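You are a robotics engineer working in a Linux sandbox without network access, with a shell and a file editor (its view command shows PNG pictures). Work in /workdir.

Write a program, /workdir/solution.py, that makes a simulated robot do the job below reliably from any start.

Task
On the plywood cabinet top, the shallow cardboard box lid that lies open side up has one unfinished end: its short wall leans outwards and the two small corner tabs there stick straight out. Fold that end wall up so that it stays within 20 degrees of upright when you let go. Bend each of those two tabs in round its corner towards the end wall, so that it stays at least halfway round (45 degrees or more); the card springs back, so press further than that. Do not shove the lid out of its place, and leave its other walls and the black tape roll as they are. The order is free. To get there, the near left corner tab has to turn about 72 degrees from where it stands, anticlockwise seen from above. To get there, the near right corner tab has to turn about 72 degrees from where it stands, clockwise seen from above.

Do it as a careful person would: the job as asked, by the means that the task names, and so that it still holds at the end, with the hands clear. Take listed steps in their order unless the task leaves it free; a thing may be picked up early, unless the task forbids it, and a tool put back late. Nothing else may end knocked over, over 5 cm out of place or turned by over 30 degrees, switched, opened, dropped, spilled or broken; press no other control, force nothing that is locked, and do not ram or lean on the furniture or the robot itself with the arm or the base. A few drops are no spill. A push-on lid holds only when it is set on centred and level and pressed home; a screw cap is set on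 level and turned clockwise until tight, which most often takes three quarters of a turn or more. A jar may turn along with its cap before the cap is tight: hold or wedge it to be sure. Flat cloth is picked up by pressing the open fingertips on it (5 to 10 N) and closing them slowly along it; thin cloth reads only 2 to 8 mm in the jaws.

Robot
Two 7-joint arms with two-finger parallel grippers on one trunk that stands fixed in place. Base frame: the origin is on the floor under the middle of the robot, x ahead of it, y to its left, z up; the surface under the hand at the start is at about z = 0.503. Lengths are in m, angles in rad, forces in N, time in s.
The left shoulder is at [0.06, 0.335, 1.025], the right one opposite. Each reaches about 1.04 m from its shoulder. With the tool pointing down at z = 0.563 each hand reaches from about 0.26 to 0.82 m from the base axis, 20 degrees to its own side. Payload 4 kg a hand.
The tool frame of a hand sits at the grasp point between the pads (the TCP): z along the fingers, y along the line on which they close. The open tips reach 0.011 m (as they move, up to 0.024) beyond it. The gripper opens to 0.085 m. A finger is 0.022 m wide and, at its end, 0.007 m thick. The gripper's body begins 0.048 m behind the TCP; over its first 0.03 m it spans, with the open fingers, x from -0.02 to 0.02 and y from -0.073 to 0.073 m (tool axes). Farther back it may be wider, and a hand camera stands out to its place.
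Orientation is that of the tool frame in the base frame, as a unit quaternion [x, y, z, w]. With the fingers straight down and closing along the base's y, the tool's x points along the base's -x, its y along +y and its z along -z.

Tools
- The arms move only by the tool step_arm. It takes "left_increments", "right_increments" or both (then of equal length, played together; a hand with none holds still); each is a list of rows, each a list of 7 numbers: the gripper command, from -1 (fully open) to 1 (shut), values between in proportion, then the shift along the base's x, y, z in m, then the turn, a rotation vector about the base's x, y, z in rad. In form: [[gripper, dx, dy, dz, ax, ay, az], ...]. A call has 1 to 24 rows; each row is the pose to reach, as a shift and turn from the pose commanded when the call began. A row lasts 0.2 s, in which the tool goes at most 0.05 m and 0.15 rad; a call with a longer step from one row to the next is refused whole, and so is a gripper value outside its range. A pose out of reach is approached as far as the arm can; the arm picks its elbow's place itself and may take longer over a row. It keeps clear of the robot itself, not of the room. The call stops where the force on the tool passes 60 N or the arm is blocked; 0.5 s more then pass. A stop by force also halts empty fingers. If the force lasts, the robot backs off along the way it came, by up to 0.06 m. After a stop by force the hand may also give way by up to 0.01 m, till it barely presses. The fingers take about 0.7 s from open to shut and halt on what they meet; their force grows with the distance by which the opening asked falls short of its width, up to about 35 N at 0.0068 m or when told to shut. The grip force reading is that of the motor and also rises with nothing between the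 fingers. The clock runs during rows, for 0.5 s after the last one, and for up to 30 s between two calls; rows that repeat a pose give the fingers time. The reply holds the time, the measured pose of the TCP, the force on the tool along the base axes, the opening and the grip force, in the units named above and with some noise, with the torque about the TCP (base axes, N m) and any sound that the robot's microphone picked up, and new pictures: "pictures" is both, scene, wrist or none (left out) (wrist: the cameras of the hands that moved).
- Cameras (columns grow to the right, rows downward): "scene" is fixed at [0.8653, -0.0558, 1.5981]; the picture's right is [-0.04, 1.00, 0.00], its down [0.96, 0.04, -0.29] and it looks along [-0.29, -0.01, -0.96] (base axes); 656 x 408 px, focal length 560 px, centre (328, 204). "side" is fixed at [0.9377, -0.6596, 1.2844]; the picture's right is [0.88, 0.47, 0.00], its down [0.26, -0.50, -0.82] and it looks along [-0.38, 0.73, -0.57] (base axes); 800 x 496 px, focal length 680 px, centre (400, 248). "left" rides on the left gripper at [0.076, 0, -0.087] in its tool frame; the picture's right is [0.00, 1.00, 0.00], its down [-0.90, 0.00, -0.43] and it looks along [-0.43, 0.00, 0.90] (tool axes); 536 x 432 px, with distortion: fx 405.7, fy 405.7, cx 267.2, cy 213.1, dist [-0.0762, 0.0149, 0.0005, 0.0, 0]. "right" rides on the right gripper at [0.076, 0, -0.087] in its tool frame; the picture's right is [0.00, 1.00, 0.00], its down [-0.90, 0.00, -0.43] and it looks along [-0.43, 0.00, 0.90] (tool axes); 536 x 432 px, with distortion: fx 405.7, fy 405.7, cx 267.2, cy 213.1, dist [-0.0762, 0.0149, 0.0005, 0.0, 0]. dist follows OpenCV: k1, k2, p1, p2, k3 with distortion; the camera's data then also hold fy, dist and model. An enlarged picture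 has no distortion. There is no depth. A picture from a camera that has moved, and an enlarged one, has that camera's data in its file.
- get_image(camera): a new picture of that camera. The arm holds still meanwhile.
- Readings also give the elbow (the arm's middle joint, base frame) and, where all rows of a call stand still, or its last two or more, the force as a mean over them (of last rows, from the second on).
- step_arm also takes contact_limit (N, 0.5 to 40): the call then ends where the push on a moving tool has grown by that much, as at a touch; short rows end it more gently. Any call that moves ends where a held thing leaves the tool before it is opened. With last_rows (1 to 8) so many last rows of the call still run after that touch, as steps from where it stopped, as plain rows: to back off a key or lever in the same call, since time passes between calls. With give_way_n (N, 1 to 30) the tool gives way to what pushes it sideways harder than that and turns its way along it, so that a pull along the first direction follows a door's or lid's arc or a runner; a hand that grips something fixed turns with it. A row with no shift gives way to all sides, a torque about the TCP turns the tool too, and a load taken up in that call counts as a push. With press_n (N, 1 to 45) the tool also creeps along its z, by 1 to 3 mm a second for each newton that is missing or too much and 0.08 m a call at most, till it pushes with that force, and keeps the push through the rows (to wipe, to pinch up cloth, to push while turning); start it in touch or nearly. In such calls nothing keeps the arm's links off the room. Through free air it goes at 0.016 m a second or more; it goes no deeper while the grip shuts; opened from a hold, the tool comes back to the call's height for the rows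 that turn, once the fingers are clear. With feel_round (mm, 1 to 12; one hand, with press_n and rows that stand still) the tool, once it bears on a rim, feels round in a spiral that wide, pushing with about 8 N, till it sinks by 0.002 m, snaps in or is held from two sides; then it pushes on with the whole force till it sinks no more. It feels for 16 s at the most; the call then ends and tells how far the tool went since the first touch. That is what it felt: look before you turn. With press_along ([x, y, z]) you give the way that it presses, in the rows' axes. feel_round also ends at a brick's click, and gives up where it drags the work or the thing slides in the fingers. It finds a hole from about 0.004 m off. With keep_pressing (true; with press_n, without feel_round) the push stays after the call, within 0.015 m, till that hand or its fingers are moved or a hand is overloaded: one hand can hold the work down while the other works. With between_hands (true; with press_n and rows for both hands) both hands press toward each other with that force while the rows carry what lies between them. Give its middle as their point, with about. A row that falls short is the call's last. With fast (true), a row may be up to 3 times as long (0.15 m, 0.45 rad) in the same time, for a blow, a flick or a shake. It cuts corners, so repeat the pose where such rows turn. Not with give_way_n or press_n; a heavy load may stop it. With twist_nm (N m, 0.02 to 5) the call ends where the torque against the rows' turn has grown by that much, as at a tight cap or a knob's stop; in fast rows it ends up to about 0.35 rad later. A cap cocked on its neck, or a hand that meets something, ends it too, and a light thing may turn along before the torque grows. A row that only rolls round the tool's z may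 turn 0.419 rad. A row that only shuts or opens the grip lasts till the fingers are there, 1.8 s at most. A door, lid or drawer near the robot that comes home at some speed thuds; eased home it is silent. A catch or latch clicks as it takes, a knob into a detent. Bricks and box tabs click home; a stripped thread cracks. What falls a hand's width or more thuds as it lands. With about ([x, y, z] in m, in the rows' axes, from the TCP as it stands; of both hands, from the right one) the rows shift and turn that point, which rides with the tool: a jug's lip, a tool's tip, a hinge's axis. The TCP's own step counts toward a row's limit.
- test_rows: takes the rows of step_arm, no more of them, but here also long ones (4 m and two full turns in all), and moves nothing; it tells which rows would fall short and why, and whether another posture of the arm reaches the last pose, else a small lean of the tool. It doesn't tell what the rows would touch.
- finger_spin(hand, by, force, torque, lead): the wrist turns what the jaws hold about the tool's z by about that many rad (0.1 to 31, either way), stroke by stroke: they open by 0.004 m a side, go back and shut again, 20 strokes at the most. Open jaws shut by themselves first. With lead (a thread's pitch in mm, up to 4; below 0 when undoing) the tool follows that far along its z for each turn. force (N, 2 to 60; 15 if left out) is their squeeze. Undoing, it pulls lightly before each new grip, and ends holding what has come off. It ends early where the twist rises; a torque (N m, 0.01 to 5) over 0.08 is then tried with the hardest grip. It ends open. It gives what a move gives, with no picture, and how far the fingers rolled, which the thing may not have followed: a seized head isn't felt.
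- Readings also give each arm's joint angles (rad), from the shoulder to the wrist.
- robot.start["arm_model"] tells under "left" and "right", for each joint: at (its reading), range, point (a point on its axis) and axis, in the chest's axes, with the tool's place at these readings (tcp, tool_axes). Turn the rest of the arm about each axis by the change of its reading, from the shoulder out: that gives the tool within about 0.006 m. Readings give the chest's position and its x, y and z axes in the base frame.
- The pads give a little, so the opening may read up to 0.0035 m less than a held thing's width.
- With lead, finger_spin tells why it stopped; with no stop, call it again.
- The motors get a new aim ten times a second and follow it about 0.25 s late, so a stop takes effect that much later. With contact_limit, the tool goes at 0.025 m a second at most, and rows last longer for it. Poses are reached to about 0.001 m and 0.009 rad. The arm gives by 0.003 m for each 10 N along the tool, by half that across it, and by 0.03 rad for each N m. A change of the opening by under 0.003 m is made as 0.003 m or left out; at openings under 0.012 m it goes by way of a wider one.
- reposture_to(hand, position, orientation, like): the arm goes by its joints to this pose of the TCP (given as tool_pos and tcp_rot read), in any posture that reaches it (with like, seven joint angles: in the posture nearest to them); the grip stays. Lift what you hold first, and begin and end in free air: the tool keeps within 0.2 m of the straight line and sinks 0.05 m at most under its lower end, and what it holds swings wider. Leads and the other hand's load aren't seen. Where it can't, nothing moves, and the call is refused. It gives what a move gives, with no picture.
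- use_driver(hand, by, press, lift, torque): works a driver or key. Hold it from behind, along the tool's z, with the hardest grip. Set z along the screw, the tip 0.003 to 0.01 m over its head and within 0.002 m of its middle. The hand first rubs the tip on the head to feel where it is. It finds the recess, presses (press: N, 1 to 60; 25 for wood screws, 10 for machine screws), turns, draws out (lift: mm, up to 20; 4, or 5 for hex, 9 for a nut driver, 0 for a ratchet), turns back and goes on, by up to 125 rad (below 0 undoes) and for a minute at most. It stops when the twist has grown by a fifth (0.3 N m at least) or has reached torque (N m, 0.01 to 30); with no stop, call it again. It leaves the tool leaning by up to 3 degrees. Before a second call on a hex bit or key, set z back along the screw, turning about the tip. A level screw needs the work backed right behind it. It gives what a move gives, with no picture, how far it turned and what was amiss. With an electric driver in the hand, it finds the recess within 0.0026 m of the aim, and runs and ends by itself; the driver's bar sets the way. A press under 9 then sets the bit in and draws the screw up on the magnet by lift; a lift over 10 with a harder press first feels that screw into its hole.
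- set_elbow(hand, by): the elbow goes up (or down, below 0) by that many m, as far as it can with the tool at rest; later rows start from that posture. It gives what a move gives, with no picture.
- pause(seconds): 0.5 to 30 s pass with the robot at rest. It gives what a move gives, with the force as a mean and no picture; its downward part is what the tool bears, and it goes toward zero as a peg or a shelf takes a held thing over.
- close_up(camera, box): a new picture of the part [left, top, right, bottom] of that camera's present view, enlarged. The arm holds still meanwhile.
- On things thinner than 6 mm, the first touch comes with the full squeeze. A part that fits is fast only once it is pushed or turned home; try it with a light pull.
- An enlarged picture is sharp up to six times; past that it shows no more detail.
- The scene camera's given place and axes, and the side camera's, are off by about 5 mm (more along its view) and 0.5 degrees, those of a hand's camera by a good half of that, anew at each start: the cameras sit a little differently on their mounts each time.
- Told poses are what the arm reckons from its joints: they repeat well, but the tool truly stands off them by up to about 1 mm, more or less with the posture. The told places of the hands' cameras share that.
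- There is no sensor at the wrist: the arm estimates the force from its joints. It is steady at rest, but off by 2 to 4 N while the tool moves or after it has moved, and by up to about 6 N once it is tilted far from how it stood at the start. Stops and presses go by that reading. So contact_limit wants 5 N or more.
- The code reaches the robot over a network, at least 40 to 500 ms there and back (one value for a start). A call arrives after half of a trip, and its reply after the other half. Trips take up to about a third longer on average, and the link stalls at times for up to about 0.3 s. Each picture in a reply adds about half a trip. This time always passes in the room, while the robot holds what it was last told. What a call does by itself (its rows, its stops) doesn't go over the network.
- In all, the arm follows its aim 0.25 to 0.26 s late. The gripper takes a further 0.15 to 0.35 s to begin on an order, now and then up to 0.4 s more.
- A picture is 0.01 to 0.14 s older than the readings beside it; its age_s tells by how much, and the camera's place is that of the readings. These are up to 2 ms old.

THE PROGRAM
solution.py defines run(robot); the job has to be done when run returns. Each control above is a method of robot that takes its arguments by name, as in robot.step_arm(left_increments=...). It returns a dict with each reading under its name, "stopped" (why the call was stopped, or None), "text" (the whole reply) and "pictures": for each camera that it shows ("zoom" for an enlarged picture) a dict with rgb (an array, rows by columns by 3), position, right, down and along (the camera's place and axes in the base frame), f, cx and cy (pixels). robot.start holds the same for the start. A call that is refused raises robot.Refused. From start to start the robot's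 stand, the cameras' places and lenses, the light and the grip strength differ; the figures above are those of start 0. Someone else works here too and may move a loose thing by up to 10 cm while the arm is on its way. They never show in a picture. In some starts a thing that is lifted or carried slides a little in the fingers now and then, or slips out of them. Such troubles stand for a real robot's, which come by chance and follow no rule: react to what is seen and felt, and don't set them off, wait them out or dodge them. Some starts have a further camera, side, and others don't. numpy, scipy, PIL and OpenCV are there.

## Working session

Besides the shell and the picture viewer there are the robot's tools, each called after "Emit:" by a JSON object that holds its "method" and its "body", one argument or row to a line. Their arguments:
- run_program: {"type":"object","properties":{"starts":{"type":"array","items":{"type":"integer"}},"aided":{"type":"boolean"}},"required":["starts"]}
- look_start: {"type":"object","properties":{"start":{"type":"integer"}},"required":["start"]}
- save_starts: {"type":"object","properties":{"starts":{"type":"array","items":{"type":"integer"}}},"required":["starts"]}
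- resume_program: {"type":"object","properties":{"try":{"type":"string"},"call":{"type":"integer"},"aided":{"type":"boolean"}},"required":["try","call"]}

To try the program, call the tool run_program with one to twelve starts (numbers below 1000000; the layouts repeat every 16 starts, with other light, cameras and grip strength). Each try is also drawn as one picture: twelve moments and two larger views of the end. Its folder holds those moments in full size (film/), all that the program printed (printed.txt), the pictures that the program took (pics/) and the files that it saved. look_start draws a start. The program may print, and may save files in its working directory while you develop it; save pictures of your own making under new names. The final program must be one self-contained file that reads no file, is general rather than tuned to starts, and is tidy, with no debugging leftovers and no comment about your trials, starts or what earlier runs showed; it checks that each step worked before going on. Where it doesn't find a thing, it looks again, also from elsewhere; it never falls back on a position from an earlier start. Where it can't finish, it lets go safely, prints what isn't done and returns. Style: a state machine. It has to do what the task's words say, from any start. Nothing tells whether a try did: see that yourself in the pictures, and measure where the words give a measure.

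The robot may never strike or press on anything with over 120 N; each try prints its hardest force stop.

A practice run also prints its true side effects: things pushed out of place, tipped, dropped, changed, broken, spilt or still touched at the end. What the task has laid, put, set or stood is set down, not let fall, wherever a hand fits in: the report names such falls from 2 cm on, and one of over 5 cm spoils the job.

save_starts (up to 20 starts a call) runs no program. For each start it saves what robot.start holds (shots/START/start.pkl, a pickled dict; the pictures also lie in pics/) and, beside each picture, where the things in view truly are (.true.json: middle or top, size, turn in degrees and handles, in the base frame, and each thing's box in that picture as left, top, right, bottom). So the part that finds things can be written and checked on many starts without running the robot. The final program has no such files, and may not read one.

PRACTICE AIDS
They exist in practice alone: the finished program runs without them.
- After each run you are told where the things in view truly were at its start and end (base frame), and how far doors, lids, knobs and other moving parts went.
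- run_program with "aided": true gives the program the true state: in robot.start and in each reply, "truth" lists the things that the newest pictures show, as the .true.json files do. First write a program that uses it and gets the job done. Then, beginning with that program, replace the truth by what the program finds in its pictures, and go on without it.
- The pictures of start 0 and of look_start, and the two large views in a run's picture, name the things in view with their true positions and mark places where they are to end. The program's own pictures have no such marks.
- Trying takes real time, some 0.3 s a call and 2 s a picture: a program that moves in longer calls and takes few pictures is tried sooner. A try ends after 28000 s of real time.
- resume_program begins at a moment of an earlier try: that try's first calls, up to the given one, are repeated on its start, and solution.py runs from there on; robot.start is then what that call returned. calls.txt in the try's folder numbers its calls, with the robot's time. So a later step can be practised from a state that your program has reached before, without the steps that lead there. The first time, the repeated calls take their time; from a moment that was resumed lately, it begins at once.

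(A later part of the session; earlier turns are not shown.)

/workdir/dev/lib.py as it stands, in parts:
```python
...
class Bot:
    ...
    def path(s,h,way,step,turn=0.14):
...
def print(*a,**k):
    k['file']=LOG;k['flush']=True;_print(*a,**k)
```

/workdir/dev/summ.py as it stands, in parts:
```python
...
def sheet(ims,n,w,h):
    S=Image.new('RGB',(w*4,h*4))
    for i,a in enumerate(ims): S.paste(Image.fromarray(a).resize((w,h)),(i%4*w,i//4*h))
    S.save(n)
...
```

Emit:
{"method": "run_program", "body": {
  "starts": [8,12,1,3,9,10,11,15],
  "aided": true
}}

```text
start 8: the program ran to its end; ended at 50 s after 18 calls; force stops 0; side effects: none; picture: runs/005_start8/film.png
truly, at the start (base frame, m): near end wall middle [0.749, -0.001, 0.733], turned to 42.1 degrees (shut 90.0, open 0.0); near left corner tab middle [0.733, 0.114, 0.737], turned to 3.0 degrees (shut 92.0, open 0.0); near right corner tab middle [0.76, -0.116, 0.737], turned to 3.0 degrees (shut 92.0, open 0.0); left side wall middle [0.5, 0.455, 0.73], turned to -8.5 degrees (shut 90.0, open 0.0); left side wall middle [0.5, 0.451, 0.723], turned to -0.0 degrees (shut 90.0, open 0.0); left side wall middle [0.501, 0.455, 0.725], turned to -0.0 degrees (shut 90.0, open 0.0); left side wall middle [0.496, 0.454, 0.72], turned to -0.0 degrees (shut 90.0, open 0.0); vent fan rotor middle [0.674, -0.014, 0.664], turned to 0.0 degrees (shut 0.0, open 360.0); far left corner tab middle [0.66, 0.482, 0.739], turned to -46.0 degrees (shut 92.0, open 0.0); near left corner tab middle [0.814, 0.27, 0.738], turned to 89.2 degrees (shut 92.0, open 0.0); far left corner tab middle [0.664, 0.475, 0.723], turned to -0.0 degrees (shut 92.0, open 0.0); far left corner tab middle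 [0.665, 0.482, 0.725], turned to -0.0 degrees (shut 92.0, open 0.0); near right corner tab middle [0.824, 0.276, 0.742], turned to 89.2 degrees (shut 92.0, open 0.0); near left corner tab middle [0.335, 0.434, 0.73], turned to 0.0 degrees (shut 92.0, open 0.0); wooden turn catch middle [0.331, 0.158, 0.64], turned to -0.0 degrees (shut 0.0, open 90.0); potted seedling middle [0.636, -0.301, 0.596], turned -85.0 degrees
truly, at the end (base frame, m): near end wall middle [0.762, 0.001, 0.738], turned to 88.6 degrees (shut 90.0, open 0.0); near left corner tab middle [0.741, 0.104, 0.738], turned to 60.0 degrees (shut 92.0, open 0.0); near right corner tab middle [0.765, -0.104, 0.738], turned to 59.8 degrees (shut 92.0, open 0.0); vent fan rotor middle [0.674, -0.014, 0.664], turned to 0.0 degrees (shut 0.0, open 360.0); near left corner tab middle [0.814, 0.27, 0.738], turned to 89.2 degrees (shut 92.0, open 0.0); duct tape middle [0.888, 0.016, 0.746], turned -86.0 degrees; near right corner tab middle [0.824, 0.276, 0.742], turned to 89.2 degrees (shut 92.0, open 0.0); right side wall middle [0.933, -0.097, 0.738], turned to 82.4 degrees (shut 90.0, open 0.0); left side wall middle [0.906, 0.134, 0.738], turned to 82.4 degrees (shut 90.0, open 0.0); upturned empty lid middle [0.919, 0.019, 0.72], turned -83.0 degrees; near end wall middle [0.917, 0.276, 0.738], turned to 89.2 degrees (shut 90.0, open 0.0); near end wall middle [0.919, 0.283, 0.74], turned to 89.5 degrees (shut 90.0, open 0.0); left side wall middle [0.796, 0.43, 0.738], turned to 82.4 degrees (shut 90.0, open 0.0); right side wall middle [0.803, 0.428, 0.741], turned to 89.5 degrees (shut 90.0, open 0.0); potted seedling middle [0.636, -0.301, 0.596], turned -85.0 degrees; potted mint middle [0.856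, -0.269, 0.569], turned -85.0 degrees
truly, parts that move: near end wall turns from 90 (shut) to 0 (open) degrees: 42.1 at the start, 42.1 to 42.1 on the way, 42.1 at the end; near left corner tab turns from 92 (shut) to 0 (open) degrees: 3 at the start, 3 to 3 on the way, 3 at the end; near right corner tab turns from 92 (shut) to 0 (open) degrees: 3 at the start, 3 to 3 on the way, 3 at the end; left side wall turns from 90 (shut) to 0 (open) degrees: -8.5 at the start, -8.5 to -8.5 on the way, -8.5 at the end; left side wall turns from 90 (shut) to 0 (open) degrees: -0 at the start, -0 to -0 on the way, -0 at the end; left side wall turns from 90 (shut) to 0 (open) degrees: -0 at the start, -0 to -0 on the way, -0 at the end; left side wall turns from 90 (shut) to 0 (open) degrees: -0 at the start, -0 to -0 on the way, -0 at the end; vent fan rotor turns from 0 (shut) to 360 (open) degrees: 0 at the start, 0 to 0 on the way, 0 at the end

start 12: the program ran to its end; ended at 53 s after 18 calls; force stops 0; side effects: none; picture: runs/005_start12/film.png
truly, at the start (base frame, m): near end wall middle [0.805, 0.036, 0.724], turned to 42.1 degrees (shut 90.0, open 0.0); near left corner tab middle [0.79, 0.151, 0.728], turned to 3.0 degrees (shut 92.0, open 0.0); near right corner tab middle [0.813, -0.079, 0.728], turned to 3.0 degrees (shut 92.0, open 0.0); left side wall middle [0.562, 0.496, 0.721], turned to -8.5 degrees (shut 90.0, open 0.0); left side wall middle [0.562, 0.492, 0.713], turned to -0.0 degrees (shut 90.0, open 0.0); left side wall middle [0.564, 0.495, 0.715], turned to -0.0 degrees (shut 90.0, open 0.0); left side wall middle [0.559, 0.495, 0.711], turned to -0.0 degrees (shut 90.0, open 0.0); far left corner tab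 middle [0.723, 0.52, 0.73], turned to -46.0 degrees (shut 92.0, open 0.0); far left corner tab middle [0.727, 0.513, 0.713], turned to -0.0 degrees (shut 92.0, open 0.0); far left corner tab middle [0.728, 0.52, 0.715], turned to -0.0 degrees (shut 92.0, open 0.0); near left corner tab middle [0.874, 0.305, 0.728], turned to 89.2 degrees (shut 92.0, open 0.0); near right corner tab middle [0.884, 0.311, 0.733], turned to 89.2 degrees (shut 92.0, open 0.0); left side wall middle [0.858, 0.466, 0.728], turned to 82.4 degrees (shut 90.0, open 0.0); right side wall middle [0.865, 0.464, 0.731], turned to 89.5 degrees (shut 90.0, open 0.0); flat tray blank middle [0.546, 0.623, 0.718], turned 97.0 degrees; vent fan rotor middle [0.729, 0.024, 0.655], turned to 0.0 degrees (shut 0.0, open 360.0)
truly, at the end (base frame, m): near end wall middle [0.817, 0.038, 0.729], turned to 88.6 degrees (shut 90.0, open 0.0); near left corner tab middle [0.798, 0.141, 0.728], turned to 59.4 degrees (shut 92.0, open 0.0); near right corner tab middle [0.819, -0.068, 0.728], turned to 59.9 degrees (shut 92.0, open 0.0); vent fan rotor middle [0.729, 0.024, 0.655], turned to 0.0 degrees (shut 0.0, open 360.0); near left corner tab middle [0.874, 0.305, 0.728], turned to 89.2 degrees (shut 92.0, open 0.0); duct tape middle [0.944, 0.051, 0.736], turned -86.0 degrees; near right corner tab middle [0.884, 0.311, 0.733], turned to 89.2 degrees (shut 92.0, open 0.0); left side wall middle [0.964, 0.169, 0.729], turned to 82.4 degrees (shut 90.0, open 0.0); right side wall middle [0.986, -0.063, 0.729], turned to 82.4 degrees (shut 90.0, open 0.0); upturned empty lid middle [0.975, 0.053, 0.711], turned -84.0 degrees; near end wall middle [0.977, 0.31, 0.729], turned to 89.2 degrees (shut 90.0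, open 0.0); near end wall middle [0.979, 0.317, 0.731], turned to 89.5 degrees (shut 90.0, open 0.0); left side wall middle [0.858, 0.466, 0.728], turned to 82.4 degrees (shut 90.0, open 0.0); right side wall middle [0.865, 0.464, 0.731], turned to 89.5 degrees (shut 90.0, open 0.0); potted seedling middle [0.687, -0.263, 0.586], turned -86.0 degrees; potted mint middle [0.907, -0.233, 0.56], turned -86.0 degrees
truly, parts that move: near end wall turns from 90 (shut) to 0 (open) degrees: 42.1 at the start, 42.1 to 42.1 on the way, 42.1 at the end; near left corner tab turns from 92 (shut) to 0 (open) degrees: 3 at the start, 3 to 3 on the way, 3 at the end; near right corner tab turns from 92 (shut) to 0 (open) degrees: 3 at the start, 3 to 3 on the way, 3 at the end; left side wall turns from 90 (shut) to 0 (open) degrees: -8.5 at the start, -8.5 to -8.5 on the way, -8.5 at the end; left side wall turns from 90 (shut) to 0 (open) degrees: -0 at the start, -0 to -0 on the way, -0 at the end; left side wall turns from 90 (shut) to 0 (open) degrees: -0 at the start, -0 to -0 on the way, -0 at the end; left side wall turns from 90 (shut) to 0 (open) degrees: -0 at the start, -0 to -0 on the way, -0 at the end; far left corner tab turns from 92 (shut) to 0 (open) degrees: -46 at the start, -46 to -46 on the way, -46 at the end

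start 1: the program ran to its end; ended at 47 s after 18 calls; force stops 0; side effects: none; picture: runs/005_start1/film.png
truly, at the start (base frame, m): near end wall middle [0.776, 0.003, 0.727], turned to 42.1 degrees (shut 90.0, open 0.0); near left corner tab middle [0.763, 0.118, 0.731], turned to 3.0 degrees (shut 92.0, open 0.0); near right corner tab middle [0.784, -0.112, 0.731], turned to 3.0 degrees (shut 92.0, open 0.0); left side wall middle [0.538, 0.465, 0.723], turned to -8.5 degrees (shut 90.0, open 0.0); left side wall middle [0.538, 0.461, 0.716], turned to -0.0 degrees (shut 90.0, open 0.0); left side wall middle [0.539, 0.464, 0.718], turned to -0.0 degrees (shut 90.0, open 0.0); near left corner tab middle [0.848, 0.271, 0.731], turned to 89.2 degrees (shut 92.0, open 0.0); near right corner tab middle [0.858, 0.278, 0.736], turned to 89.2 degrees (shut 92.0, open 0.0); far left corner tab middle [0.699, 0.487, 0.733], turned to -46.0 degrees (shut 92.0, open 0.0); far left corner tab middle [0.703, 0.481, 0.716], turned to -0.0 degrees (shut 92.0, open 0.0); far left corner tab middle [0.704, 0.487, 0.718], turned to -0.0 degrees (shut 92.0, open 0.0); near left corner tab middle [0.374, 0.445, 0.718], turned to -0.0 degrees (shut 92.0, open 0.0); left side wall middle [0.834, 0.432, 0.731], turned to 82.4 degrees (shut 90.0, open 0.0); vent fan rotor middle [0.7, -0.008, 0.658], turned to 0.0 degrees (shut 0.0, open 360.0); right side wall middle [0.841, 0.43, 0.734], turned to 89.5 degrees (shut 90.0, open 0.0); left side wall middle [0.936, 0.134, 0.732], turned to 82.4 degrees (shut 90.0, open 0.0)
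truly, at the end (base frame, m): near end wall middle [0.789, 0.004, 0.732], turned to 88.6 degrees (shut 90.0, open 0.0); near left corner tab middle [0.771, 0.108, 0.731], turned to 59.8 degrees (shut 92.0, open 0.0); near right corner tab middle [0.79, -0.101, 0.731], turned to 59.6 degrees (shut 92.0, open 0.0); vent fan rotor middle [0.7, -0.008, 0.658], turned to 0.0 degrees (shut 0.0, open 360.0); near left corner tab middle [0.848, 0.271, 0.731], turned to 89.2 degrees (shut 92.0, open 0.0); duct tape middle [0.916, 0.017, 0.739], turned -87.0 degrees; near right corner tab middle [0.858, 0.278, 0.736], turned to 89.2 degrees (shut 92.0, open 0.0); left side wall middle [0.936, 0.134, 0.731], turned to 82.4 degrees (shut 90.0, open 0.0); right side wall middle [0.957, -0.098, 0.731], turned to 82.4 degrees (shut 90.0, open 0.0); upturned empty lid middle [0.947, 0.018, 0.714], turned -85.0 degrees; near end wall middle [0.951, 0.275, 0.732], turned to 89.2 degrees (shut 90.0, open 0.0); near end wall middle [0.954, 0.282, 0.734], turned to 89.5 degrees (shut 90.0, open 0.0); left side wall middle [0.834, 0.432, 0.731], turned to 82.4 degrees (shut 90.0, open 0.0); right side wall middle [0.841, 0.43, 0.734], turned to 89.5 degrees (shut 90.0, open 0.0); potted seedling middle [0.656, -0.295, 0.589], turned -87.0 degrees; potted mint middle [0.877, -0.268, 0.562], turned -87.0 degrees
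truly, parts that move: near end wall turns from 90 (shut) to 0 (open) degrees: 42.1 at the start, 42.1 to 42.1 on the way, 42.1 at the end; near left corner tab turns from 92 (shut) to 0 (open) degrees: 3 at the start, 3 to 83.1 on the way, 60 at the end; near right corner tab turns from 92 (shut) to 0 (open) degrees: 3 at the start, 3 to 84.8 on the way, 59.6 at the end; left side wall turns from 90 (shut) to 0 (open) degrees: -8.5 at the start, -8.5 to -8.5 on the way, -8.5 at the end; left side wall turns from 90 (shut) to 0 (open) degrees: -0 at the start, -0 to -0 on the way, -0 at the end; left side wall turns from 90 (shut) to 0 (open) degrees: -0 at the start, -0 to -0 on the way, -0 at the end; near left corner tab turns from 92 (shut) to 0 (open) degrees: 89.2 at the start, 89.2 to 89.2 on the way, 89.2 at the end; near right corner tab turns from 92 (shut) to 0 (open) degrees: 89.2 at the start, 89.2 to 89.2 on the way, 89.2 at the end

start 3: the program ran to its end; ended at 47 s after 18 calls; force stops 0; side effects: none; picture: runs/005_start3/film.png
truly, at the start (base frame, m): near end wall middle [0.796, -0.01, 0.741], turned to 42.1 degrees (shut 90.0, open 0.0); near left corner tab middle [0.786, 0.105, 0.744], turned to 3.0 degrees (shut 92.0, open 0.0); near right corner tab middle [0.8, -0.126, 0.744], turned to 3.0 degrees (shut 92.0, open 0.0); left side wall middle [0.573, 0.459, 0.737], turned to -8.5 degrees (shut 90.0, open 0.0); left side wall middle [0.572, 0.455, 0.73], turned to -0.0 degrees (shut 90.0, open 0.0); left side wall middle [0.574, 0.458, 0.732], turned to -0.0 degrees (shut 90.0, open 0.0); left side wall middle [0.569, 0.458, 0.728], turned to -0.0 degrees (shut 90.0, open 0.0); near left corner tab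 middle [0.407, 0.447, 0.737], turned to 0.0 degrees (shut 92.0, open 0.0); near left corner tab middle [0.408, 0.444, 0.732], turned to -0.0 degrees (shut 92.0, open 0.0); far left corner tab middle [0.734, 0.476, 0.746], turned to -46.0 degrees (shut 92.0, open 0.0); far left corner tab middle [0.738, 0.47, 0.73], turned to -0.0 degrees (shut 92.0, open 0.0); far left corner tab middle [0.739, 0.476, 0.732], turned to -0.0 degrees (shut 92.0, open 0.0); near left corner tab middle [0.876, 0.256, 0.745], turned to 89.2 degrees (shut 92.0, open 0.0); wooden turn catch middle [0.387, 0.172, 0.647], turned to -0.0 degrees (shut 0.0, open 90.0); near right corner tab middle [0.886, 0.262, 0.749], turned to 89.2 degrees (shut 92.0, open 0.0); vent fan rotor middle [0.72, -0.019, 0.671], turned to 0.0 degrees (shut 0.0, open 360.0)
truly, at the end (base frame, m): near end wall middle [0.809, -0.009, 0.745], turned to 88.6 degrees (shut 90.0, open 0.0); near left corner tab middle [0.794, 0.095, 0.745], turned to 59.7 degrees (shut 92.0, open 0.0); near right corner tab middle [0.806, -0.114, 0.745], turned to 59.6 degrees (shut 92.0, open 0.0); vent fan rotor middle [0.72, -0.019, 0.671], turned to 0.0 degrees (shut 0.0, open 360.0); duct tape middle [0.936, -0.001, 0.753], turned -89.0 degrees; near left corner tab middle [0.876, 0.256, 0.745], turned to 89.2 degrees (shut 92.0, open 0.0); near right corner tab middle [0.886, 0.262, 0.749], turned to 89.2 degrees (shut 92.0, open 0.0); right side wall middle [0.973, -0.117, 0.745], turned to 82.4 degrees (shut 90.0, open 0.0); left side wall middle [0.96, 0.116, 0.745], turned to 82.4 degrees (shut 90.0, open 0.0); upturned empty lid middle [0.967, 0.0, 0.728], turned -87.0 degrees; near end wall middle [0.979, 0.256, 0.745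], turned to 89.2 degrees (shut 90.0, open 0.0); near end wall middle [0.982, 0.263, 0.748], turned to 89.5 degrees (shut 90.0, open 0.0); left side wall middle [0.867, 0.417, 0.745], turned to 82.4 degrees (shut 90.0, open 0.0); right side wall middle [0.874, 0.415, 0.748], turned to 89.5 degrees (shut 90.0, open 0.0); potted seedling middle [0.666, -0.304, 0.603], turned -88.0 degrees; potted mint middle [0.887, -0.284, 0.576], turned -88.0 degrees
truly, parts that move: near end wall turns from 90 (shut) to 0 (open) degrees: 42.1 at the start, 42.1 to 42.1 on the way, 42.1 at the end; near left corner tab turns from 92 (shut) to 0 (open) degrees: 3 at the start, 3 to 3 on the way, 3 at the end; near right corner tab turns from 92 (shut) to 0 (open) degrees: 3 at the start, 3 to 3 on the way, 3 at the end; left side wall turns from 90 (shut) to 0 (open) degrees: -8.5 at the start, -8.5 to -8.5 on the way, -8.5 at the end; left side wall turns from 90 (shut) to 0 (open) degrees: -0 at the start, -0 to -0 on the way, -0 at the end; left side wall turns from 90 (shut) to 0 (open) degrees: -0 at the start, -0 to -0 on the way, -0 at the end; left side wall turns from 90 (shut) to 0 (open) degrees: -0 at the start, -0 to -0 on the way, -0 at the end; near left corner tab turns from 92 (shut) to 0 (open) degrees: 0 at the start, 0 to 0 on the way, 0 at the end

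start 9: the program ran to its end; ended at 48 s after 18 calls; force stops 0; side effects: none; picture: runs/005_start9/film.png
truly, at the start (base frame, m): near end wall middle [0.789, -0.131, 0.728], turned to 42.1 degrees (shut 90.0, open 0.0); near left corner tab middle [0.796, -0.016, 0.732], turned to 3.0 degrees (shut 92.0, open 0.0); near right corner tab middle [0.776, -0.246, 0.732], turned to 3.0 degrees (shut 92.0, open 0.0); wooden turn catch middle [0.412, 0.109, 0.635], turned to -0.0 degrees (shut 0.0, open 90.0); left side wall middle [0.637, 0.366, 0.725], turned to -8.5 degrees (shut 90.0, open 0.0); left side wall middle [0.636, 0.362, 0.717], turned to -0.0 degrees (shut 90.0, open 0.0); left side wall middle [0.638, 0.365, 0.72], turned to -0.0 degrees (shut 90.0, open 0.0); left side wall middle [0.633, 0.366, 0.715], turned to -0.0 degrees (shut 90.0, open 0.0); vent fan rotor middle [0.712, -0.128, 0.659], turned to 0.0 degrees (shut 0.0, open 360.0); far left corner tab middle [0.799, 0.36, 0.734], turned to -46.0 degrees (shut 92.0, open 0.0); near left corner tab middle [0.907, 0.121, 0.733], turned to 89.2 degrees (shut 92.0, open 0.0); far left corner tab middle [0.802, 0.352, 0.717], turned to -0.0 degrees (shut 92.0, open 0.0); near right corner tab middle [0.918, 0.125, 0.737], turned to 89.2 degrees (shut 92.0, open 0.0); far left corner tab middle [0.804, 0.359, 0.72], turned to -0.0 degrees (shut 92.0, open 0.0)
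truly, at the end (base frame, m): near end wall middle [0.802, -0.132, 0.733], turned to 88.6 degrees (shut 90.0, open 0.0); near left corner tab middle [0.802, -0.027, 0.733], turned to 59.8 degrees (shut 92.0, open 0.0); near right corner tab middle [0.783, -0.236, 0.733], turned to 59.0 degrees (shut 92.0, open 0.0); vent fan rotor middle [0.712, -0.128, 0.659], turned to 0.0 degrees (shut 0.0, open 360.0); near left corner tab middle [0.907, 0.121, 0.733], turned to 89.2 degrees (shut 92.0, open 0.0); duct tape middle [0.929, -0.142, 0.74], turned -97.0 degrees; near right corner tab middle [0.918, 0.125, 0.737], turned to 89.2 degrees (shut 92.0, open 0.0); left side wall middle [0.97, -0.03, 0.733], turned to 82.4 degrees (shut 90.0, open 0.0); right side wall middle [0.949, -0.262, 0.733], turned to 82.4 degrees (shut 90.0, open 0.0); upturned empty lid middle [0.96, -0.146, 0.715], turned -95.0 degrees; near end wall middle [1.009, 0.106, 0.733], turned to 89.2 degrees (shut 90.0, open 0.0); near end wall middle [1.013, 0.113, 0.735], turned to 89.5 degrees (shut 90.0, open 0.0); left side wall middle [0.922, 0.281, 0.733], turned to 82.4 degrees (shut 90.0, open 0.0); right side wall middle [0.928, 0.279, 0.735], turned to 89.5 degrees (shut 90.0, open 0.0); potted seedling middle [0.618, -0.403, 0.591], turned -97.0 degrees; potted mint middle [0.84, -0.415, 0.564], turned -97.0 degrees
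truly, parts that move: near end wall turns from 90 (shut) to 0 (open) degrees: 42.1 at the start, 42.1 to 42.1 on the way, 42.1 at the end; near left corner tab turns from 92 (shut) to 0 (open) degrees: 3 at the start, 3 to 3 on the way, 3 at the end; near right corner tab turns from 92 (shut) to 0 (open) degrees: 3 at the start, 3 to 3 on the way, 3 at the end; wooden turn catch turns from 0 (shut) to 90 (open) degrees: -0 at the start, -0 to -0 on the way, -0 at the end; left side wall turns from 90 (shut) to 0 (open) degrees: -8.5 at the start, -8.5 to -8.5 on the way, -8.5 at the end; left side wall turns from 90 (shut) to 0 (open) degrees: -0 at the start, -0 to -0 on the way, -0 at the end; left side wall turns from 90 (shut) to 0 (open) degrees: -0 at the start, -0 to -0 on the way, -0 at the end; left side wall turns from 90 (shut) to 0 (open) degrees: -0 at the start, -0 to -0 on the way, -0 at the end

start 10: the program ran to its end; ended at 45 s after 18 calls; force stops 0; side effects: none; picture: runs/005_start10/film.png
truly, at the start (base frame, m): near end wall middle [0.736, -0.074, 0.74], turned to 42.1 degrees (shut 90.0, open 0.0); near left corner tab middle [0.732, 0.041, 0.744], turned to 3.0 degrees (shut 92.0, open 0.0); near right corner tab middle [0.734, -0.19, 0.744], turned to 3.0 degrees (shut 92.0, open 0.0); vent fan rotor middle [0.659, -0.079, 0.67], turned to 0.0 degrees (shut 0.0, open 360.0); left side wall middle [0.537, 0.406, 0.736], turned to -8.5 degrees (shut 90.0, open 0.0); left side wall middle [0.536, 0.402, 0.729], turned to -0.0 degrees (shut 90.0, open 0.0); left side wall middle [0.538, 0.405, 0.731], turned to -0.0 degrees (shut 90.0, open 0.0); near left corner tab middle [0.83, 0.187, 0.744], turned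 to 89.2 degrees (shut 92.0, open 0.0); right side wall middle [0.908, -0.19, 0.745], turned to 82.4 degrees (shut 90.0, open 0.0); near right corner tab middle [0.84, 0.193, 0.749], turned to 89.2 degrees (shut 92.0, open 0.0); duct tape middle [0.876, -0.072, 0.752], turned -92.0 degrees; near left corner tab middle [0.371, 0.402, 0.736], turned to 0.0 degrees (shut 92.0, open 0.0); near left corner tab middle [0.372, 0.4, 0.731], turned to -0.0 degrees (shut 92.0, open 0.0); far left corner tab middle [0.699, 0.415, 0.745], turned to -46.0 degrees (shut 92.0, open 0.0); far left corner tab middle [0.703, 0.408, 0.729], turned to -0.0 degrees (shut 92.0, open 0.0); potted seedling middle [0.591, -0.361, 0.602], turned -91.0 degrees
truly, at the end (base frame, m): near end wall middle [0.749, -0.075, 0.744], turned to 88.6 degrees (shut 90.0, open 0.0); near left corner tab middle [0.739, 0.03, 0.744], turned to 59.7 degrees (shut 92.0, open 0.0); near right corner tab middle [0.742, -0.179, 0.744], turned to 59.9 degrees (shut 92.0, open 0.0); vent fan rotor middle [0.659, -0.079, 0.67], turned to 0.0 degrees (shut 0.0, open 360.0); near left corner tab middle [0.83, 0.187, 0.744], turned to 89.2 degrees (shut 92.0, open 0.0); duct tape middle [0.877, -0.072, 0.752], turned -91.0 degrees; near right corner tab middle [0.84, 0.193, 0.749], turned to 89.2 degrees (shut 92.0, open 0.0); left side wall middle [0.906, 0.043, 0.744], turned to 82.4 degrees (shut 90.0, open 0.0); right side wall middle [0.909, -0.189, 0.744], turned to 82.4 degrees (shut 90.0, open 0.0); upturned empty lid middle [0.908, -0.073, 0.727], turned -89.0 degrees; near end wall middle [0.933, 0.182, 0.744], turned to 89.2 degrees (shut 90.0, open 0.0); near end wall middle [0.936, 0.189, 0.747],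 turned to 89.5 degrees (shut 90.0, open 0.0); left side wall middle [0.829, 0.349, 0.744], turned to 82.4 degrees (shut 90.0, open 0.0); right side wall middle [0.836, 0.346, 0.747], turned to 89.5 degrees (shut 90.0, open 0.0); potted seedling middle [0.591, -0.361, 0.602], turned -91.0 degrees; potted mint middle [0.814, -0.352, 0.575], turned -91.0 degrees
truly, parts that move: near end wall turns from 90 (shut) to 0 (open) degrees: 42.1 at the start, 42.1 to 42.1 on the way, 42.1 at the end; near left corner tab turns from 92 (shut) to 0 (open) degrees: 3 at the start, 3 to 3 on the way, 3 at the end; near right corner tab turns from 92 (shut) to 0 (open) degrees: 3 at the start, 3 to 3 on the way, 3 at the end; vent fan rotor turns from 0 (shut) to 360 (open) degrees: 0 at the start, 0 to 0 on the way, 0 at the end; left side wall turns from 90 (shut) to 0 (open) degrees: -8.5 at the start, -8.5 to -8.5 on the way, -8.5 at the end; left side wall turns from 90 (shut) to 0 (open) degrees: -0 at the start, -0 to -0 on the way, -0 at the end; left side wall turns from 90 (shut) to 0 (open) degrees: -0 at the start, -0 to -0 on the way, -0 at the end; near left corner tab turns from 92 (shut) to 0 (open) degrees: 89.2 at the start, 89.2 to 89.2 on the way, 89.2 at the end

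start 11: the program ran to its end; ended at 55 s after 19 calls; force stops 0; side effects: none; picture: runs/005_start11/film.png
truly, at the start (base frame, m): near end wall middle [0.75, -0.088, 0.727], turned to 42.1 degrees (shut 90.0, open 0.0); near left corner tab middle [0.745, 0.028, 0.731], turned to 3.0 degrees (shut 92.0, open 0.0); near right corner tab middle [0.749, -0.203, 0.731], turned to 3.0 degrees (shut 92.0, open 0.0); left side wall middle [0.546, 0.39, 0.723], turned to -8.5 degrees (shut 90.0, open 0.0); left side wall middle [0.545, 0.386, 0.716], turned to -0.0 degrees (shut 90.0, open 0.0); left side wall middle [0.547, 0.39, 0.718], turned to -0.0 degrees (shut 90.0, open 0.0); left side wall middle [0.542, 0.39, 0.714], turned to -0.0 degrees (shut 90.0, open 0.0); wooden turn catch middle [0.349, 0.111, 0.633], turned to -0.0 degrees (shut 0.0, open 90.0); far left corner tab middle [0.708, 0.401, 0.732], turned to -46.0 degrees (shut 92.0, open 0.0); near left corner tab middle [0.841, 0.175, 0.731], turned to 89.2 degrees (shut 92.0, open 0.0); near right corner tab middle [0.851, 0.18, 0.736], turned to 89.2 degrees (shut 92.0, open 0.0); far left corner tab middle [0.711, 0.394, 0.716], turned to -0.0 degrees (shut 92.0, open 0.0); far left corner tab middle [0.713, 0.401, 0.718], turned to -0.0 degrees (shut 92.0, open 0.0); vent fan rotor middle [0.673, -0.093, 0.657], turned to 0.0 degrees (shut 0.0, open 360.0)
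truly, at the end (base frame, m): near end wall middle [0.763, -0.088, 0.731], turned to 88.7 degrees (shut 90.0, open 0.0); near left corner tab middle [0.752, 0.017, 0.731], turned to 59.0 degrees (shut 92.0, open 0.0); near right corner tab middle [0.755, -0.193, 0.731], turned to 58.8 degrees (shut 92.0, open 0.0); vent fan rotor middle [0.673, -0.093, 0.657], turned to 0.0 degrees (shut 0.0, open 360.0); near left corner tab middle [0.841, 0.175, 0.731], turned to 89.2 degrees (shut 92.0, open 0.0); duct tape middle [0.89, -0.084, 0.739], turned -91.0 degrees; near right corner tab middle [0.851, 0.18, 0.736], turned to 89.2 degrees (shut 92.0, open 0.0); left side wall middle [0.919, 0.032, 0.731], turned to 82.4 degrees (shut 90.0, open 0.0); right side wall middle [0.923, -0.201, 0.731], turned to 82.4 degrees (shut 90.0, open 0.0); upturned empty lid middle [0.921, -0.085, 0.714], turned -89.0 degrees; near end wall middle [0.944, 0.171, 0.731], turned to 89.2 degrees (shut 90.0, open 0.0); near end wall middle [0.947, 0.178, 0.734], turned to 89.5 degrees (shut 90.0, open 0.0); left side wall middle [0.838, 0.336, 0.731], turned to 82.4 degrees (shut 90.0, open 0.0); right side wall middle [0.845, 0.334, 0.734], turned to 89.5 degrees (shut 90.0, open 0.0); potted seedling middle [0.608, -0.376, 0.589], turned -91.0 degrees; potted mint middle [0.83, -0.365, 0.562], turned -91.0 degrees
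truly, parts that move: near end wall turns from 90 (shut) to 0 (open) degrees: 42.1 at the start, 42.1 to 42.1 on the way, 42.1 at the end; near left corner tab turns from 92 (shut) to 0 (open) degrees: 3 at the start, 3 to 3 on the way, 3 at the end; near right corner tab turns from 92 (shut) to 0 (open) degrees: 3 at the start, 3 to 3 on the way, 3 at the end; left side wall turns from 90 (shut) to 0 (open) degrees: -8.5 at the start, -8.5 to -8.5 on the way, -8.5 at the end; left side wall turns from 90 (shut) to 0 (open) degrees: -0 at the start, -0 to -0 on the way, -0 at the end; left side wall turns from 90 (shut) to 0 (open) degrees: -0 at the start, -0 to -0 on the way, -0 at the end; left side wall turns from 90 (shut) to 0 (open) degrees: -0 at the start, -0 to -0 on the way, -0 at the end; wooden turn catch turns from 0 (shut) to 90 (open) degrees: -0 at the start, -0 to -0 on the way, -0 at the end

start 15: the program ran to its end; ended at 56 s after 18 calls; force stops 0; side effects: none; picture: runs/005_start15/film.png
truly, at the start (base frame, m): near end wall middle [0.785, -0.041, 0.734], turned to 42.1 degrees (shut 90.0, open 0.0); near left corner tab middle [0.775, 0.074, 0.738], turned to 3.0 degrees (shut 92.0, open 0.0); near right corner tab middle [0.789, -0.156, 0.738], turned to 3.0 degrees (shut 92.0, open 0.0); left side wall middle [0.561, 0.429, 0.73], turned to -8.5 degrees (shut 90.0, open 0.0); near left corner tab middle [0.395, 0.416, 0.73], turned to 0.0 degrees (shut 92.0, open 0.0); left side wall middle [0.561, 0.425, 0.723], turned to -0.0 degrees (shut 90.0, open 0.0); near left corner tab middle [0.396, 0.414, 0.725], turned to -0.0 degrees (shut 92.0, open 0.0); left side wall middle [0.562, 0.428, 0.725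], turned to -0.0 degrees (shut 90.0, open 0.0); near left corner tab middle [0.395, 0.414, 0.723], turned to -0.0 degrees (shut 92.0, open 0.0); left side wall middle [0.557, 0.428, 0.721], turned to -0.0 degrees (shut 90.0, open 0.0); wooden turn catch middle [0.376, 0.142, 0.64], turned to -0.0 degrees (shut 0.0, open 90.0); far left corner tab middle [0.722, 0.446, 0.739], turned to -46.0 degrees (shut 92.0, open 0.0); vent fan rotor middle [0.708, -0.049, 0.664], turned to 0.0 degrees (shut 0.0, open 360.0); far left corner tab middle [0.726, 0.439, 0.723], turned to -0.0 degrees (shut 92.0, open 0.0); far left corner tab middle [0.728, 0.446, 0.725], turned to -0.0 degrees (shut 92.0, open 0.0); near end wall middle [0.381, 0.541, 0.73], turned to -8.5 degrees (shut 90.0, open 0.0)
truly, at the end (base frame, m): near end wall middle [0.797, -0.04, 0.738], turned to 88.7 degrees (shut 90.0, open 0.0); near left corner tab middle [0.782, 0.064, 0.738], turned to 59.3 degrees (shut 92.0, open 0.0); near right corner tab middle [0.795, -0.145, 0.738], turned to 59.3 degrees (shut 92.0, open 0.0); vent fan rotor middle [0.708, -0.049, 0.664], turned to 0.0 degrees (shut 0.0, open 360.0); near left corner tab middle [0.865, 0.226, 0.738], turned to 89.2 degrees (shut 92.0, open 0.0); duct tape middle [0.924, -0.031, 0.746], turned -89.0 degrees; near right corner tab middle [0.875, 0.231, 0.743], turned to 89.2 degrees (shut 92.0, open 0.0); right side wall middle [0.962, -0.147, 0.738], turned to 82.4 degrees (shut 90.0, open 0.0); left side wall middle [0.949, 0.086, 0.738], turned to 82.4 degrees (shut 90.0, open 0.0); upturned empty lid middle [0.956, -0.031, 0.721], turned -87.0 degrees; near end wall middle [0.968, 0.226, 0.738], turned to 89.2 degrees (shut 90.0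, open 0.0); near end wall middle [0.97, 0.233, 0.741], turned to 89.5 degrees (shut 90.0, open 0.0); left side wall middle [0.855, 0.387, 0.738], turned to 82.4 degrees (shut 90.0, open 0.0); right side wall middle [0.862, 0.385, 0.741], turned to 89.5 degrees (shut 90.0, open 0.0); potted seedling middle [0.655, -0.334, 0.596], turned -88.0 degrees; potted mint middle [0.877, -0.314, 0.569], turned -88.0 degrees
truly, parts that move: near end wall turns from 90 (shut) to 0 (open) degrees: 42.1 at the start, 42.1 to 42.1 on the way, 42.1 at the end; near left corner tab turns from 92 (shut) to 0 (open) degrees: 3 at the start, 3 to 3 on the way, 3 at the end; near right corner tab turns from 92 (shut) to 0 (open) degrees: 3 at the start, 3 to 3 on the way, 3 at the end; left side wall turns from 90 (shut) to 0 (open) degrees: -8.5 at the start, -8.5 to -8.5 on the way, -8.5 at the end; near left corner tab turns from 92 (shut) to 0 (open) degrees: 0 at the start, 0 to 0 on the way, 0 at the end; left side wall turns from 90 (shut) to 0 (open) degrees: -0 at the start, -0 to -0 on the way, -0 at the end; near left corner tab turns from 92 (shut) to 0 (open) degrees: -0 at the start, -0 to -0 on the way, -0 at the end; left side wall turns from 90 (shut) to 0 (open) degrees: -0 at the start, -0 to -0 on the way, -0 at the end
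```

```bash
cd /workdir && grep -h "^\[" runs/005_start{8,12,9}/log.txt; cat > dev/sheet.py <<'E'
import sys,pickle,cv2,numpy as np
# sheet.py cols scale run:name:hand ...
cols,k=int(sys.argv[1]),float(sys.argv[2]);ims=[]
for a in sys.argv[3:]:
    r,n,h=a.split(':')
    ims.append(cv2.resize(pickle.load(open(f'runs/{r}/{n}.pkl','rb'))['pictures'][h]['rgb'][...,::-1],None,fx=k,fy=k,interpolation=cv2.INTER_AREA))
h,w=ims[0].shape[:2]
S=np.zeros((h*((len(ims)+cols-1)//cols),w*cols,3),np.uint8)
for n,i in enumerate(ims): S[n//cols*h:n//cols*h+h,n%cols*w:n%cols*w+w]=i
cv2.imwrite('dev/t.png',S)
E
python3 dev/sheet.py 4 0.9 005_start12:v0:left 005_start12:v0:right 005_start9:v0:left 005_start9:v0:right 005_start8:v1:left 005_start11:v1:right 005_start15:v2:left 005_start10:v2:right 005_start1:v6:left 005_start3:v6:right 005_start8:va:left 005_start11:va:right
```

```text
[0.264, 0.398, -0.019, 1.649, 0.051, 0.363, -0.059] [0.293, 0.396, 0.024, 1.655, -0.009, 0.356, -0.009]
[0.579, 0.864, 0.253, 1.676, -0.45, 0.03, 0.122] [0.26, 0.88, -0.07, 1.607, -0.042, 0.045, 0.133]
[0.209, 0.403, -0.094, 1.646, 0.138, 0.367, -0.129] [0.134, 0.408, -0.204, 1.649, 0.284, 0.367, -0.258]
[0.386, 0.932, 0.131, 1.513, -0.066, 0.094, -0.112] [0.305, 0.997, -0.07, 1.347, 0.202, 0.19, -0.152]
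[0.38, 0.396, 0.145, 1.662, -0.15, 0.356, 0.113] [0.176, 0.403, -0.141, 1.648, 0.195, 0.368, -0.178]
[0.613, 1.035, 0.215, 1.248, -0.244, 0.269, 0.01] [0.103, 0.876, -0.047, 1.649, 0.115, 0.005, -0.061]
```

View /workdir/dev/t.png

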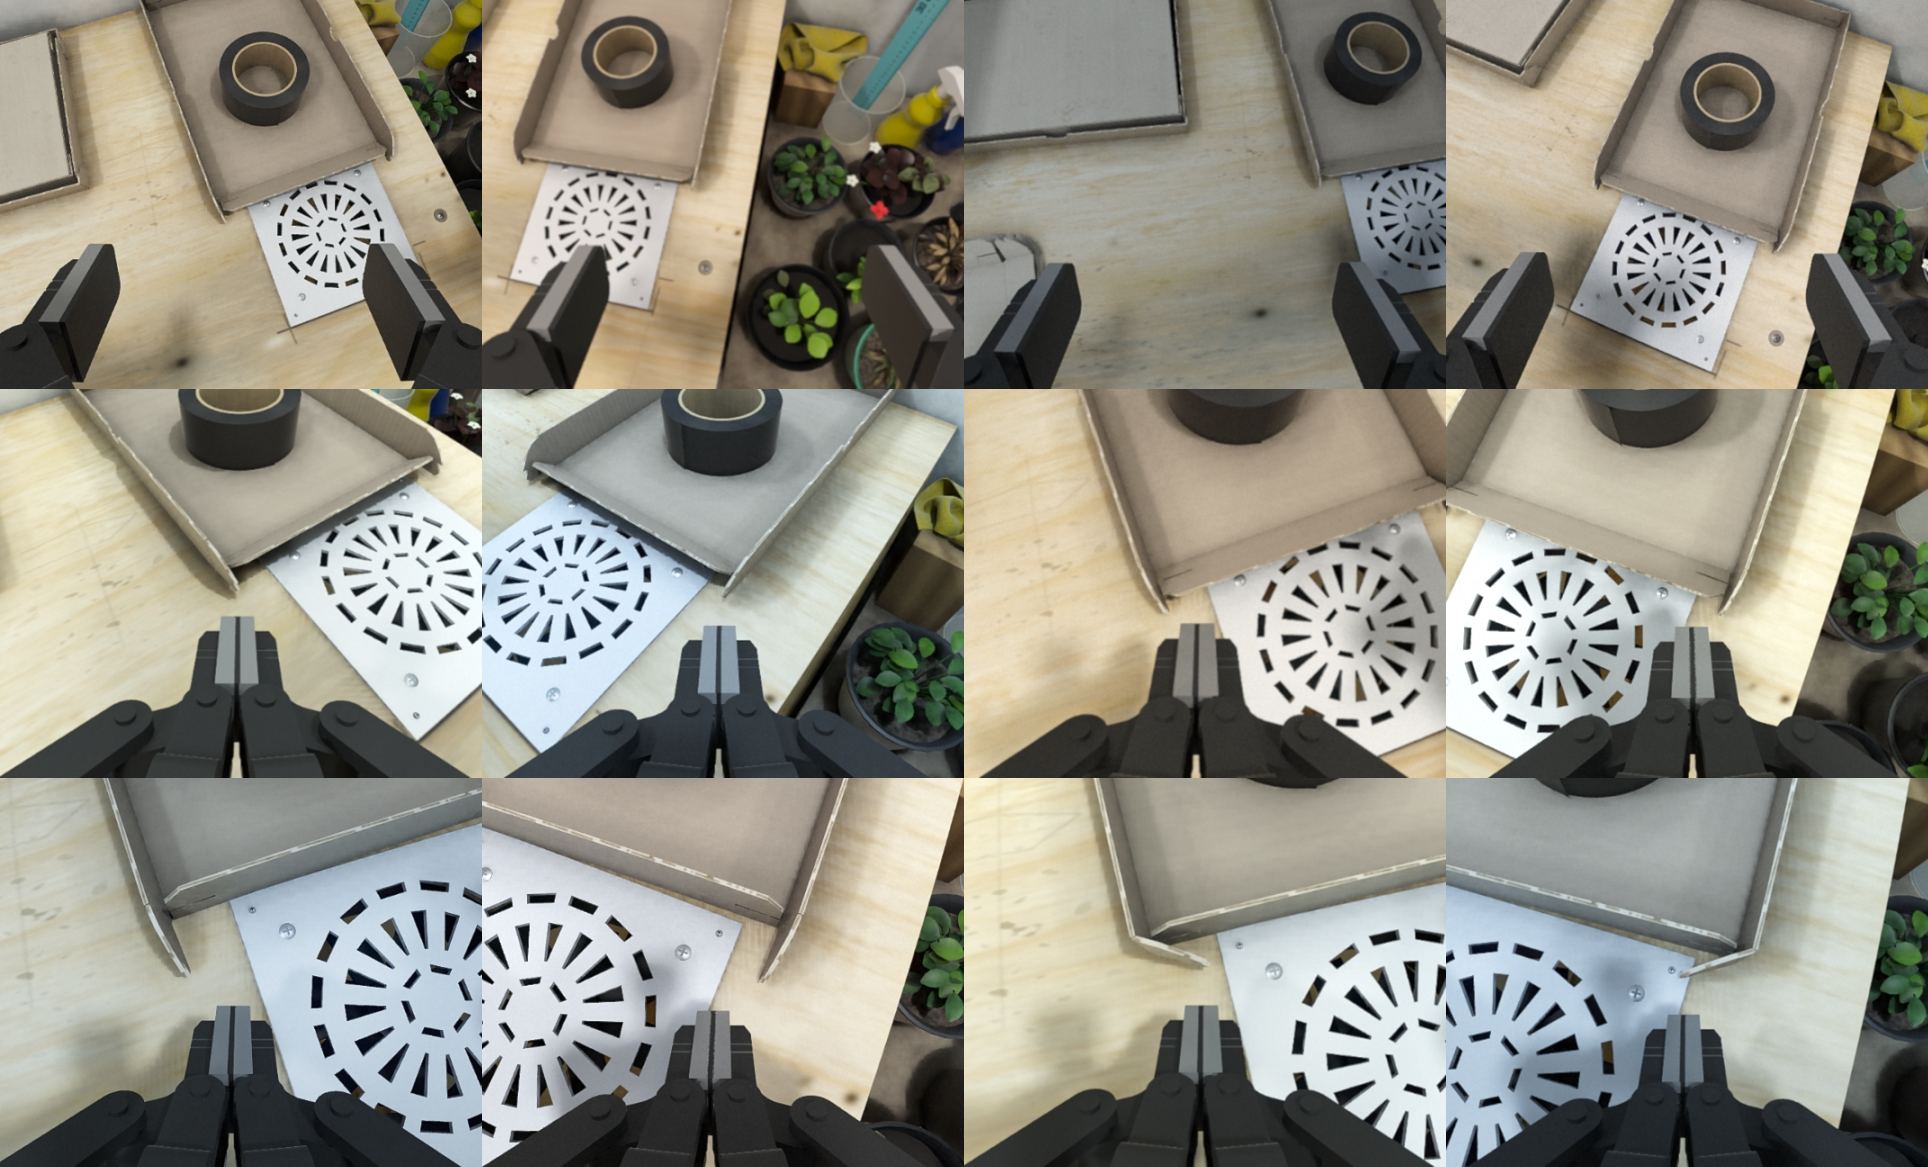

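```bash
cd /workdir && cat > dev/data.py <<'E'
import pickle,glob,numpy as np,cv2,os
def lid_parts(d):
    T=d['truth']
    W=[t for t in T if t['name']=='near end wall' and t['centre'][1]<0.17 and 0.6<t['centre'][0]<0.88]
    w=W[0];o=np.array(w['pivot'])
    return {t['name']:t for t in T if abs((np.array(t['centre'])-o)@w['axis'])<0.14 and abs(t['centre'][2]-o[2])<0.04}
def truth(d):
    P=lid_parts(d)
    l,r=(np.array(P[f'near {s} corner tab']['pivot']) for s in ('left','right'))
    v=l-r;yaw=np.arctan2(-v[0],v[1])
    o=np.array(P['near end wall']['pivot'])
    return np.r_[o,yaw,np.radians([P[k]['now'] for k in ('near end wall','near left corner tab','near right corner tab')])]
def load(r,n): return pickle.load(open(f'runs/{r}/{n}.pkl','rb'))
RUNS=['004_start0','004_start5']+[f'005_start{s}' for s in (8,12,1,3,9,10,11,15)]
def proj(c,P):
    q=(P-c['position'])@np.array([c['right'],c['down'],c['along']]).T
    x,y=q[...,0]/q[...,2],q[...,1]/q[...,2];k1,k2,p1,p2,k3=c['dist'];r=x*x+y*y;s=1+k1*r+k2*r*r+k3*r**3
    return np.stack([c['cx']+c['f']*(x*s+2*p1*x*y+p2*(r+2*x*x)),c['cy']+c['fy']*(y*s+p1*(r+2*y*y)+2*p2*x*y)],-1)
E
cat > dev/shape.py <<'E'
import sys;sys.path.insert(0,'dev')
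from data import *
out=[]
for r,n,h,kind in (('005_start8','v1','left','tab'),('005_start11','v1','right','tab'),('005_start3','v1','right','tab'),('005_start10','v3','right','wall'),('005_start15','v3','left','wall'),('004_start0','v3','right','wall')):
    d=load(r,n);t=truth(d);c=d['pictures'][h];sg=1 if h=='left' else -1
    A=np.array([[np.cos(t[3]),np.sin(t[3]),0],[-np.sin(t[3]),np.cos(t[3]),0],[0,0,1]])
    a,b=np.meshgrid(np.arange(-45,25,0.125)/1e3,np.arange(45,-10,-0.125)/1e3)
    if kind=='tab':
        s=np.radians(82.4);P=np.stack([a,-sg*(0.1137+b*np.cos(s)),b*np.sin(s)],-1)
    else:
        P=np.stack([-b*np.cos(t[4]),sg*(0.1137+a),b*np.sin(t[4])],-1)
    uv=proj(c,t[:3]+P@A).astype(np.float32)
    im=cv2.remap(c['rgb'],uv,None,cv2.INTER_CUBIC)
    for x in range(-40,25,10):
        for y in range(0,45,5): cv2.circle(im,(int((x+45)*8),int((45-y)*8)),2,(255,0,0) if x==0 or y==0 else (0,160,0),-1)
    out.append(im)
cv2.imwrite('dev/t.png',np.vstack([np.hstack(out[:3]),np.hstack(out[3:])])[...,::-1])
from scipy.spatial.transform import Rotation as Rot
for r in RUNS:
    d=load(r,'v3')
    for h in ('left','right'):
        c=d['pictures'][h];R=Rot.from_quat(d[h+'_tcp_rot'])
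        print(r,h,R.inv().apply(c['position']-d[h+'_tool_pos']).round(4),R.inv().apply(c['along']).round(3),c['f'],c['cx'],c['cy'],c['dist'][:2],c['rgb'].shape)
E
python3 dev/shape.py
```

```text
004_start0 left [ 0.0769 -0.0007 -0.0863] [-0.431 -0.001  0.902] 405.7 267.2 213.1 [-0.0762  0.0149] (432, 536, 3)
004_start0 right [ 0.0755  0.0001 -0.0864] [-0.431 -0.     0.902] 405.7 267.2 213.1 [-0.0762  0.0149] (432, 536, 3)
004_start5 left [ 0.0768 -0.0013 -0.0864] [-0.43   0.     0.903] 405.7 267.2 213.1 [-0.0762  0.0149] (432, 536, 3)
004_start5 right [ 0.075  -0.0001 -0.0864] [-0.431 -0.001  0.902] 405.7 267.2 213.1 [-0.0762  0.0149] (432, 536, 3)
005_start8 left [ 0.0767 -0.0011 -0.0862] [-0.428  0.001  0.904] 405.7 267.2 213.1 [-0.0762  0.0149] (432, 536, 3)
005_start8 right [ 0.0751 -0.0001 -0.0868] [-0.43   0.001  0.903] 405.7 267.2 213.1 [-0.0762  0.0149] (432, 536, 3)
005_start12 left [ 0.0764 -0.001  -0.0863] [-0.429  0.001  0.903] 405.7 267.2 213.1 [-0.0762  0.0149] (432, 536, 3)
005_start12 right [ 0.075   0.0001 -0.0864] [-0.431  0.001  0.903] 405.7 267.2 213.1 [-0.0762  0.0149] (432, 536, 3)
005_start1 left [ 0.0765 -0.0011 -0.0859] [-0.431  0.     0.903] 405.7 267.2 213.1 [-0.0762  0.0149] (432, 536, 3)
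005_start1 right [ 0.075  -0.0003 -0.0867] [-0.43  -0.001  0.903] 405.7 267.2 213.1 [-0.0762  0.0149] (432, 536, 3)
005_start3 left [ 0.0767 -0.0008 -0.086 ] [-0.43  -0.     0.903] 405.7 267.2 213.1 [-0.0762  0.0149] (432, 536, 3)
005_start3 right [ 0.0751  0.0001 -0.0864] [-0.43   0.001  0.903] 405.7 267.2 213.1 [-0.0762  0.0149] (432, 536, 3)
005_start9 left [ 0.0768 -0.001  -0.0862] [-0.43  -0.001  0.903] 405.7 267.2 213.1 [-0.0762  0.0149] (432, 536, 3)
005_start9 right [ 0.0749 -0.     -0.0866] [-0.429 -0.001  0.903] 405.7 267.2 213.1 [-0.0762  0.0149] (432, 536, 3)
005_start10 left [ 0.0766 -0.001  -0.086 ] [-0.43  -0.001  0.903] 405.7 267.2 213.1 [-0.0762  0.0149] (432, 536, 3)
005_start10 right [ 0.0751 -0.0001 -0.0866] [-0.429 -0.002  0.903] 405.7 267.2 213.1 [-0.0762  0.0149] (432, 536, 3)
005_start11 left [ 0.0764 -0.001  -0.0861] [-0.43   0.002  0.903] 405.7 267.2 213.1 [-0.0762  0.0149] (432, 536, 3)
005_start11 right [ 0.0752  0.     -0.0865] [-0.431  0.001  0.902] 405.7 267.2 213.1 [-0.0762  0.0149] (432, 536, 3)
005_start15 left [ 0.0768 -0.0008 -0.0861] [-0.43  -0.     0.903] 405.7 267.2 213.1 [-0.0762  0.0149] (432, 536, 3)
005_start15 right [ 0.0752  0.0002 -0.0864] [-0.431 -0.     0.902] 405.7 267.2 213.1 [-0.0762  0.0149] (432, 536, 3)
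```

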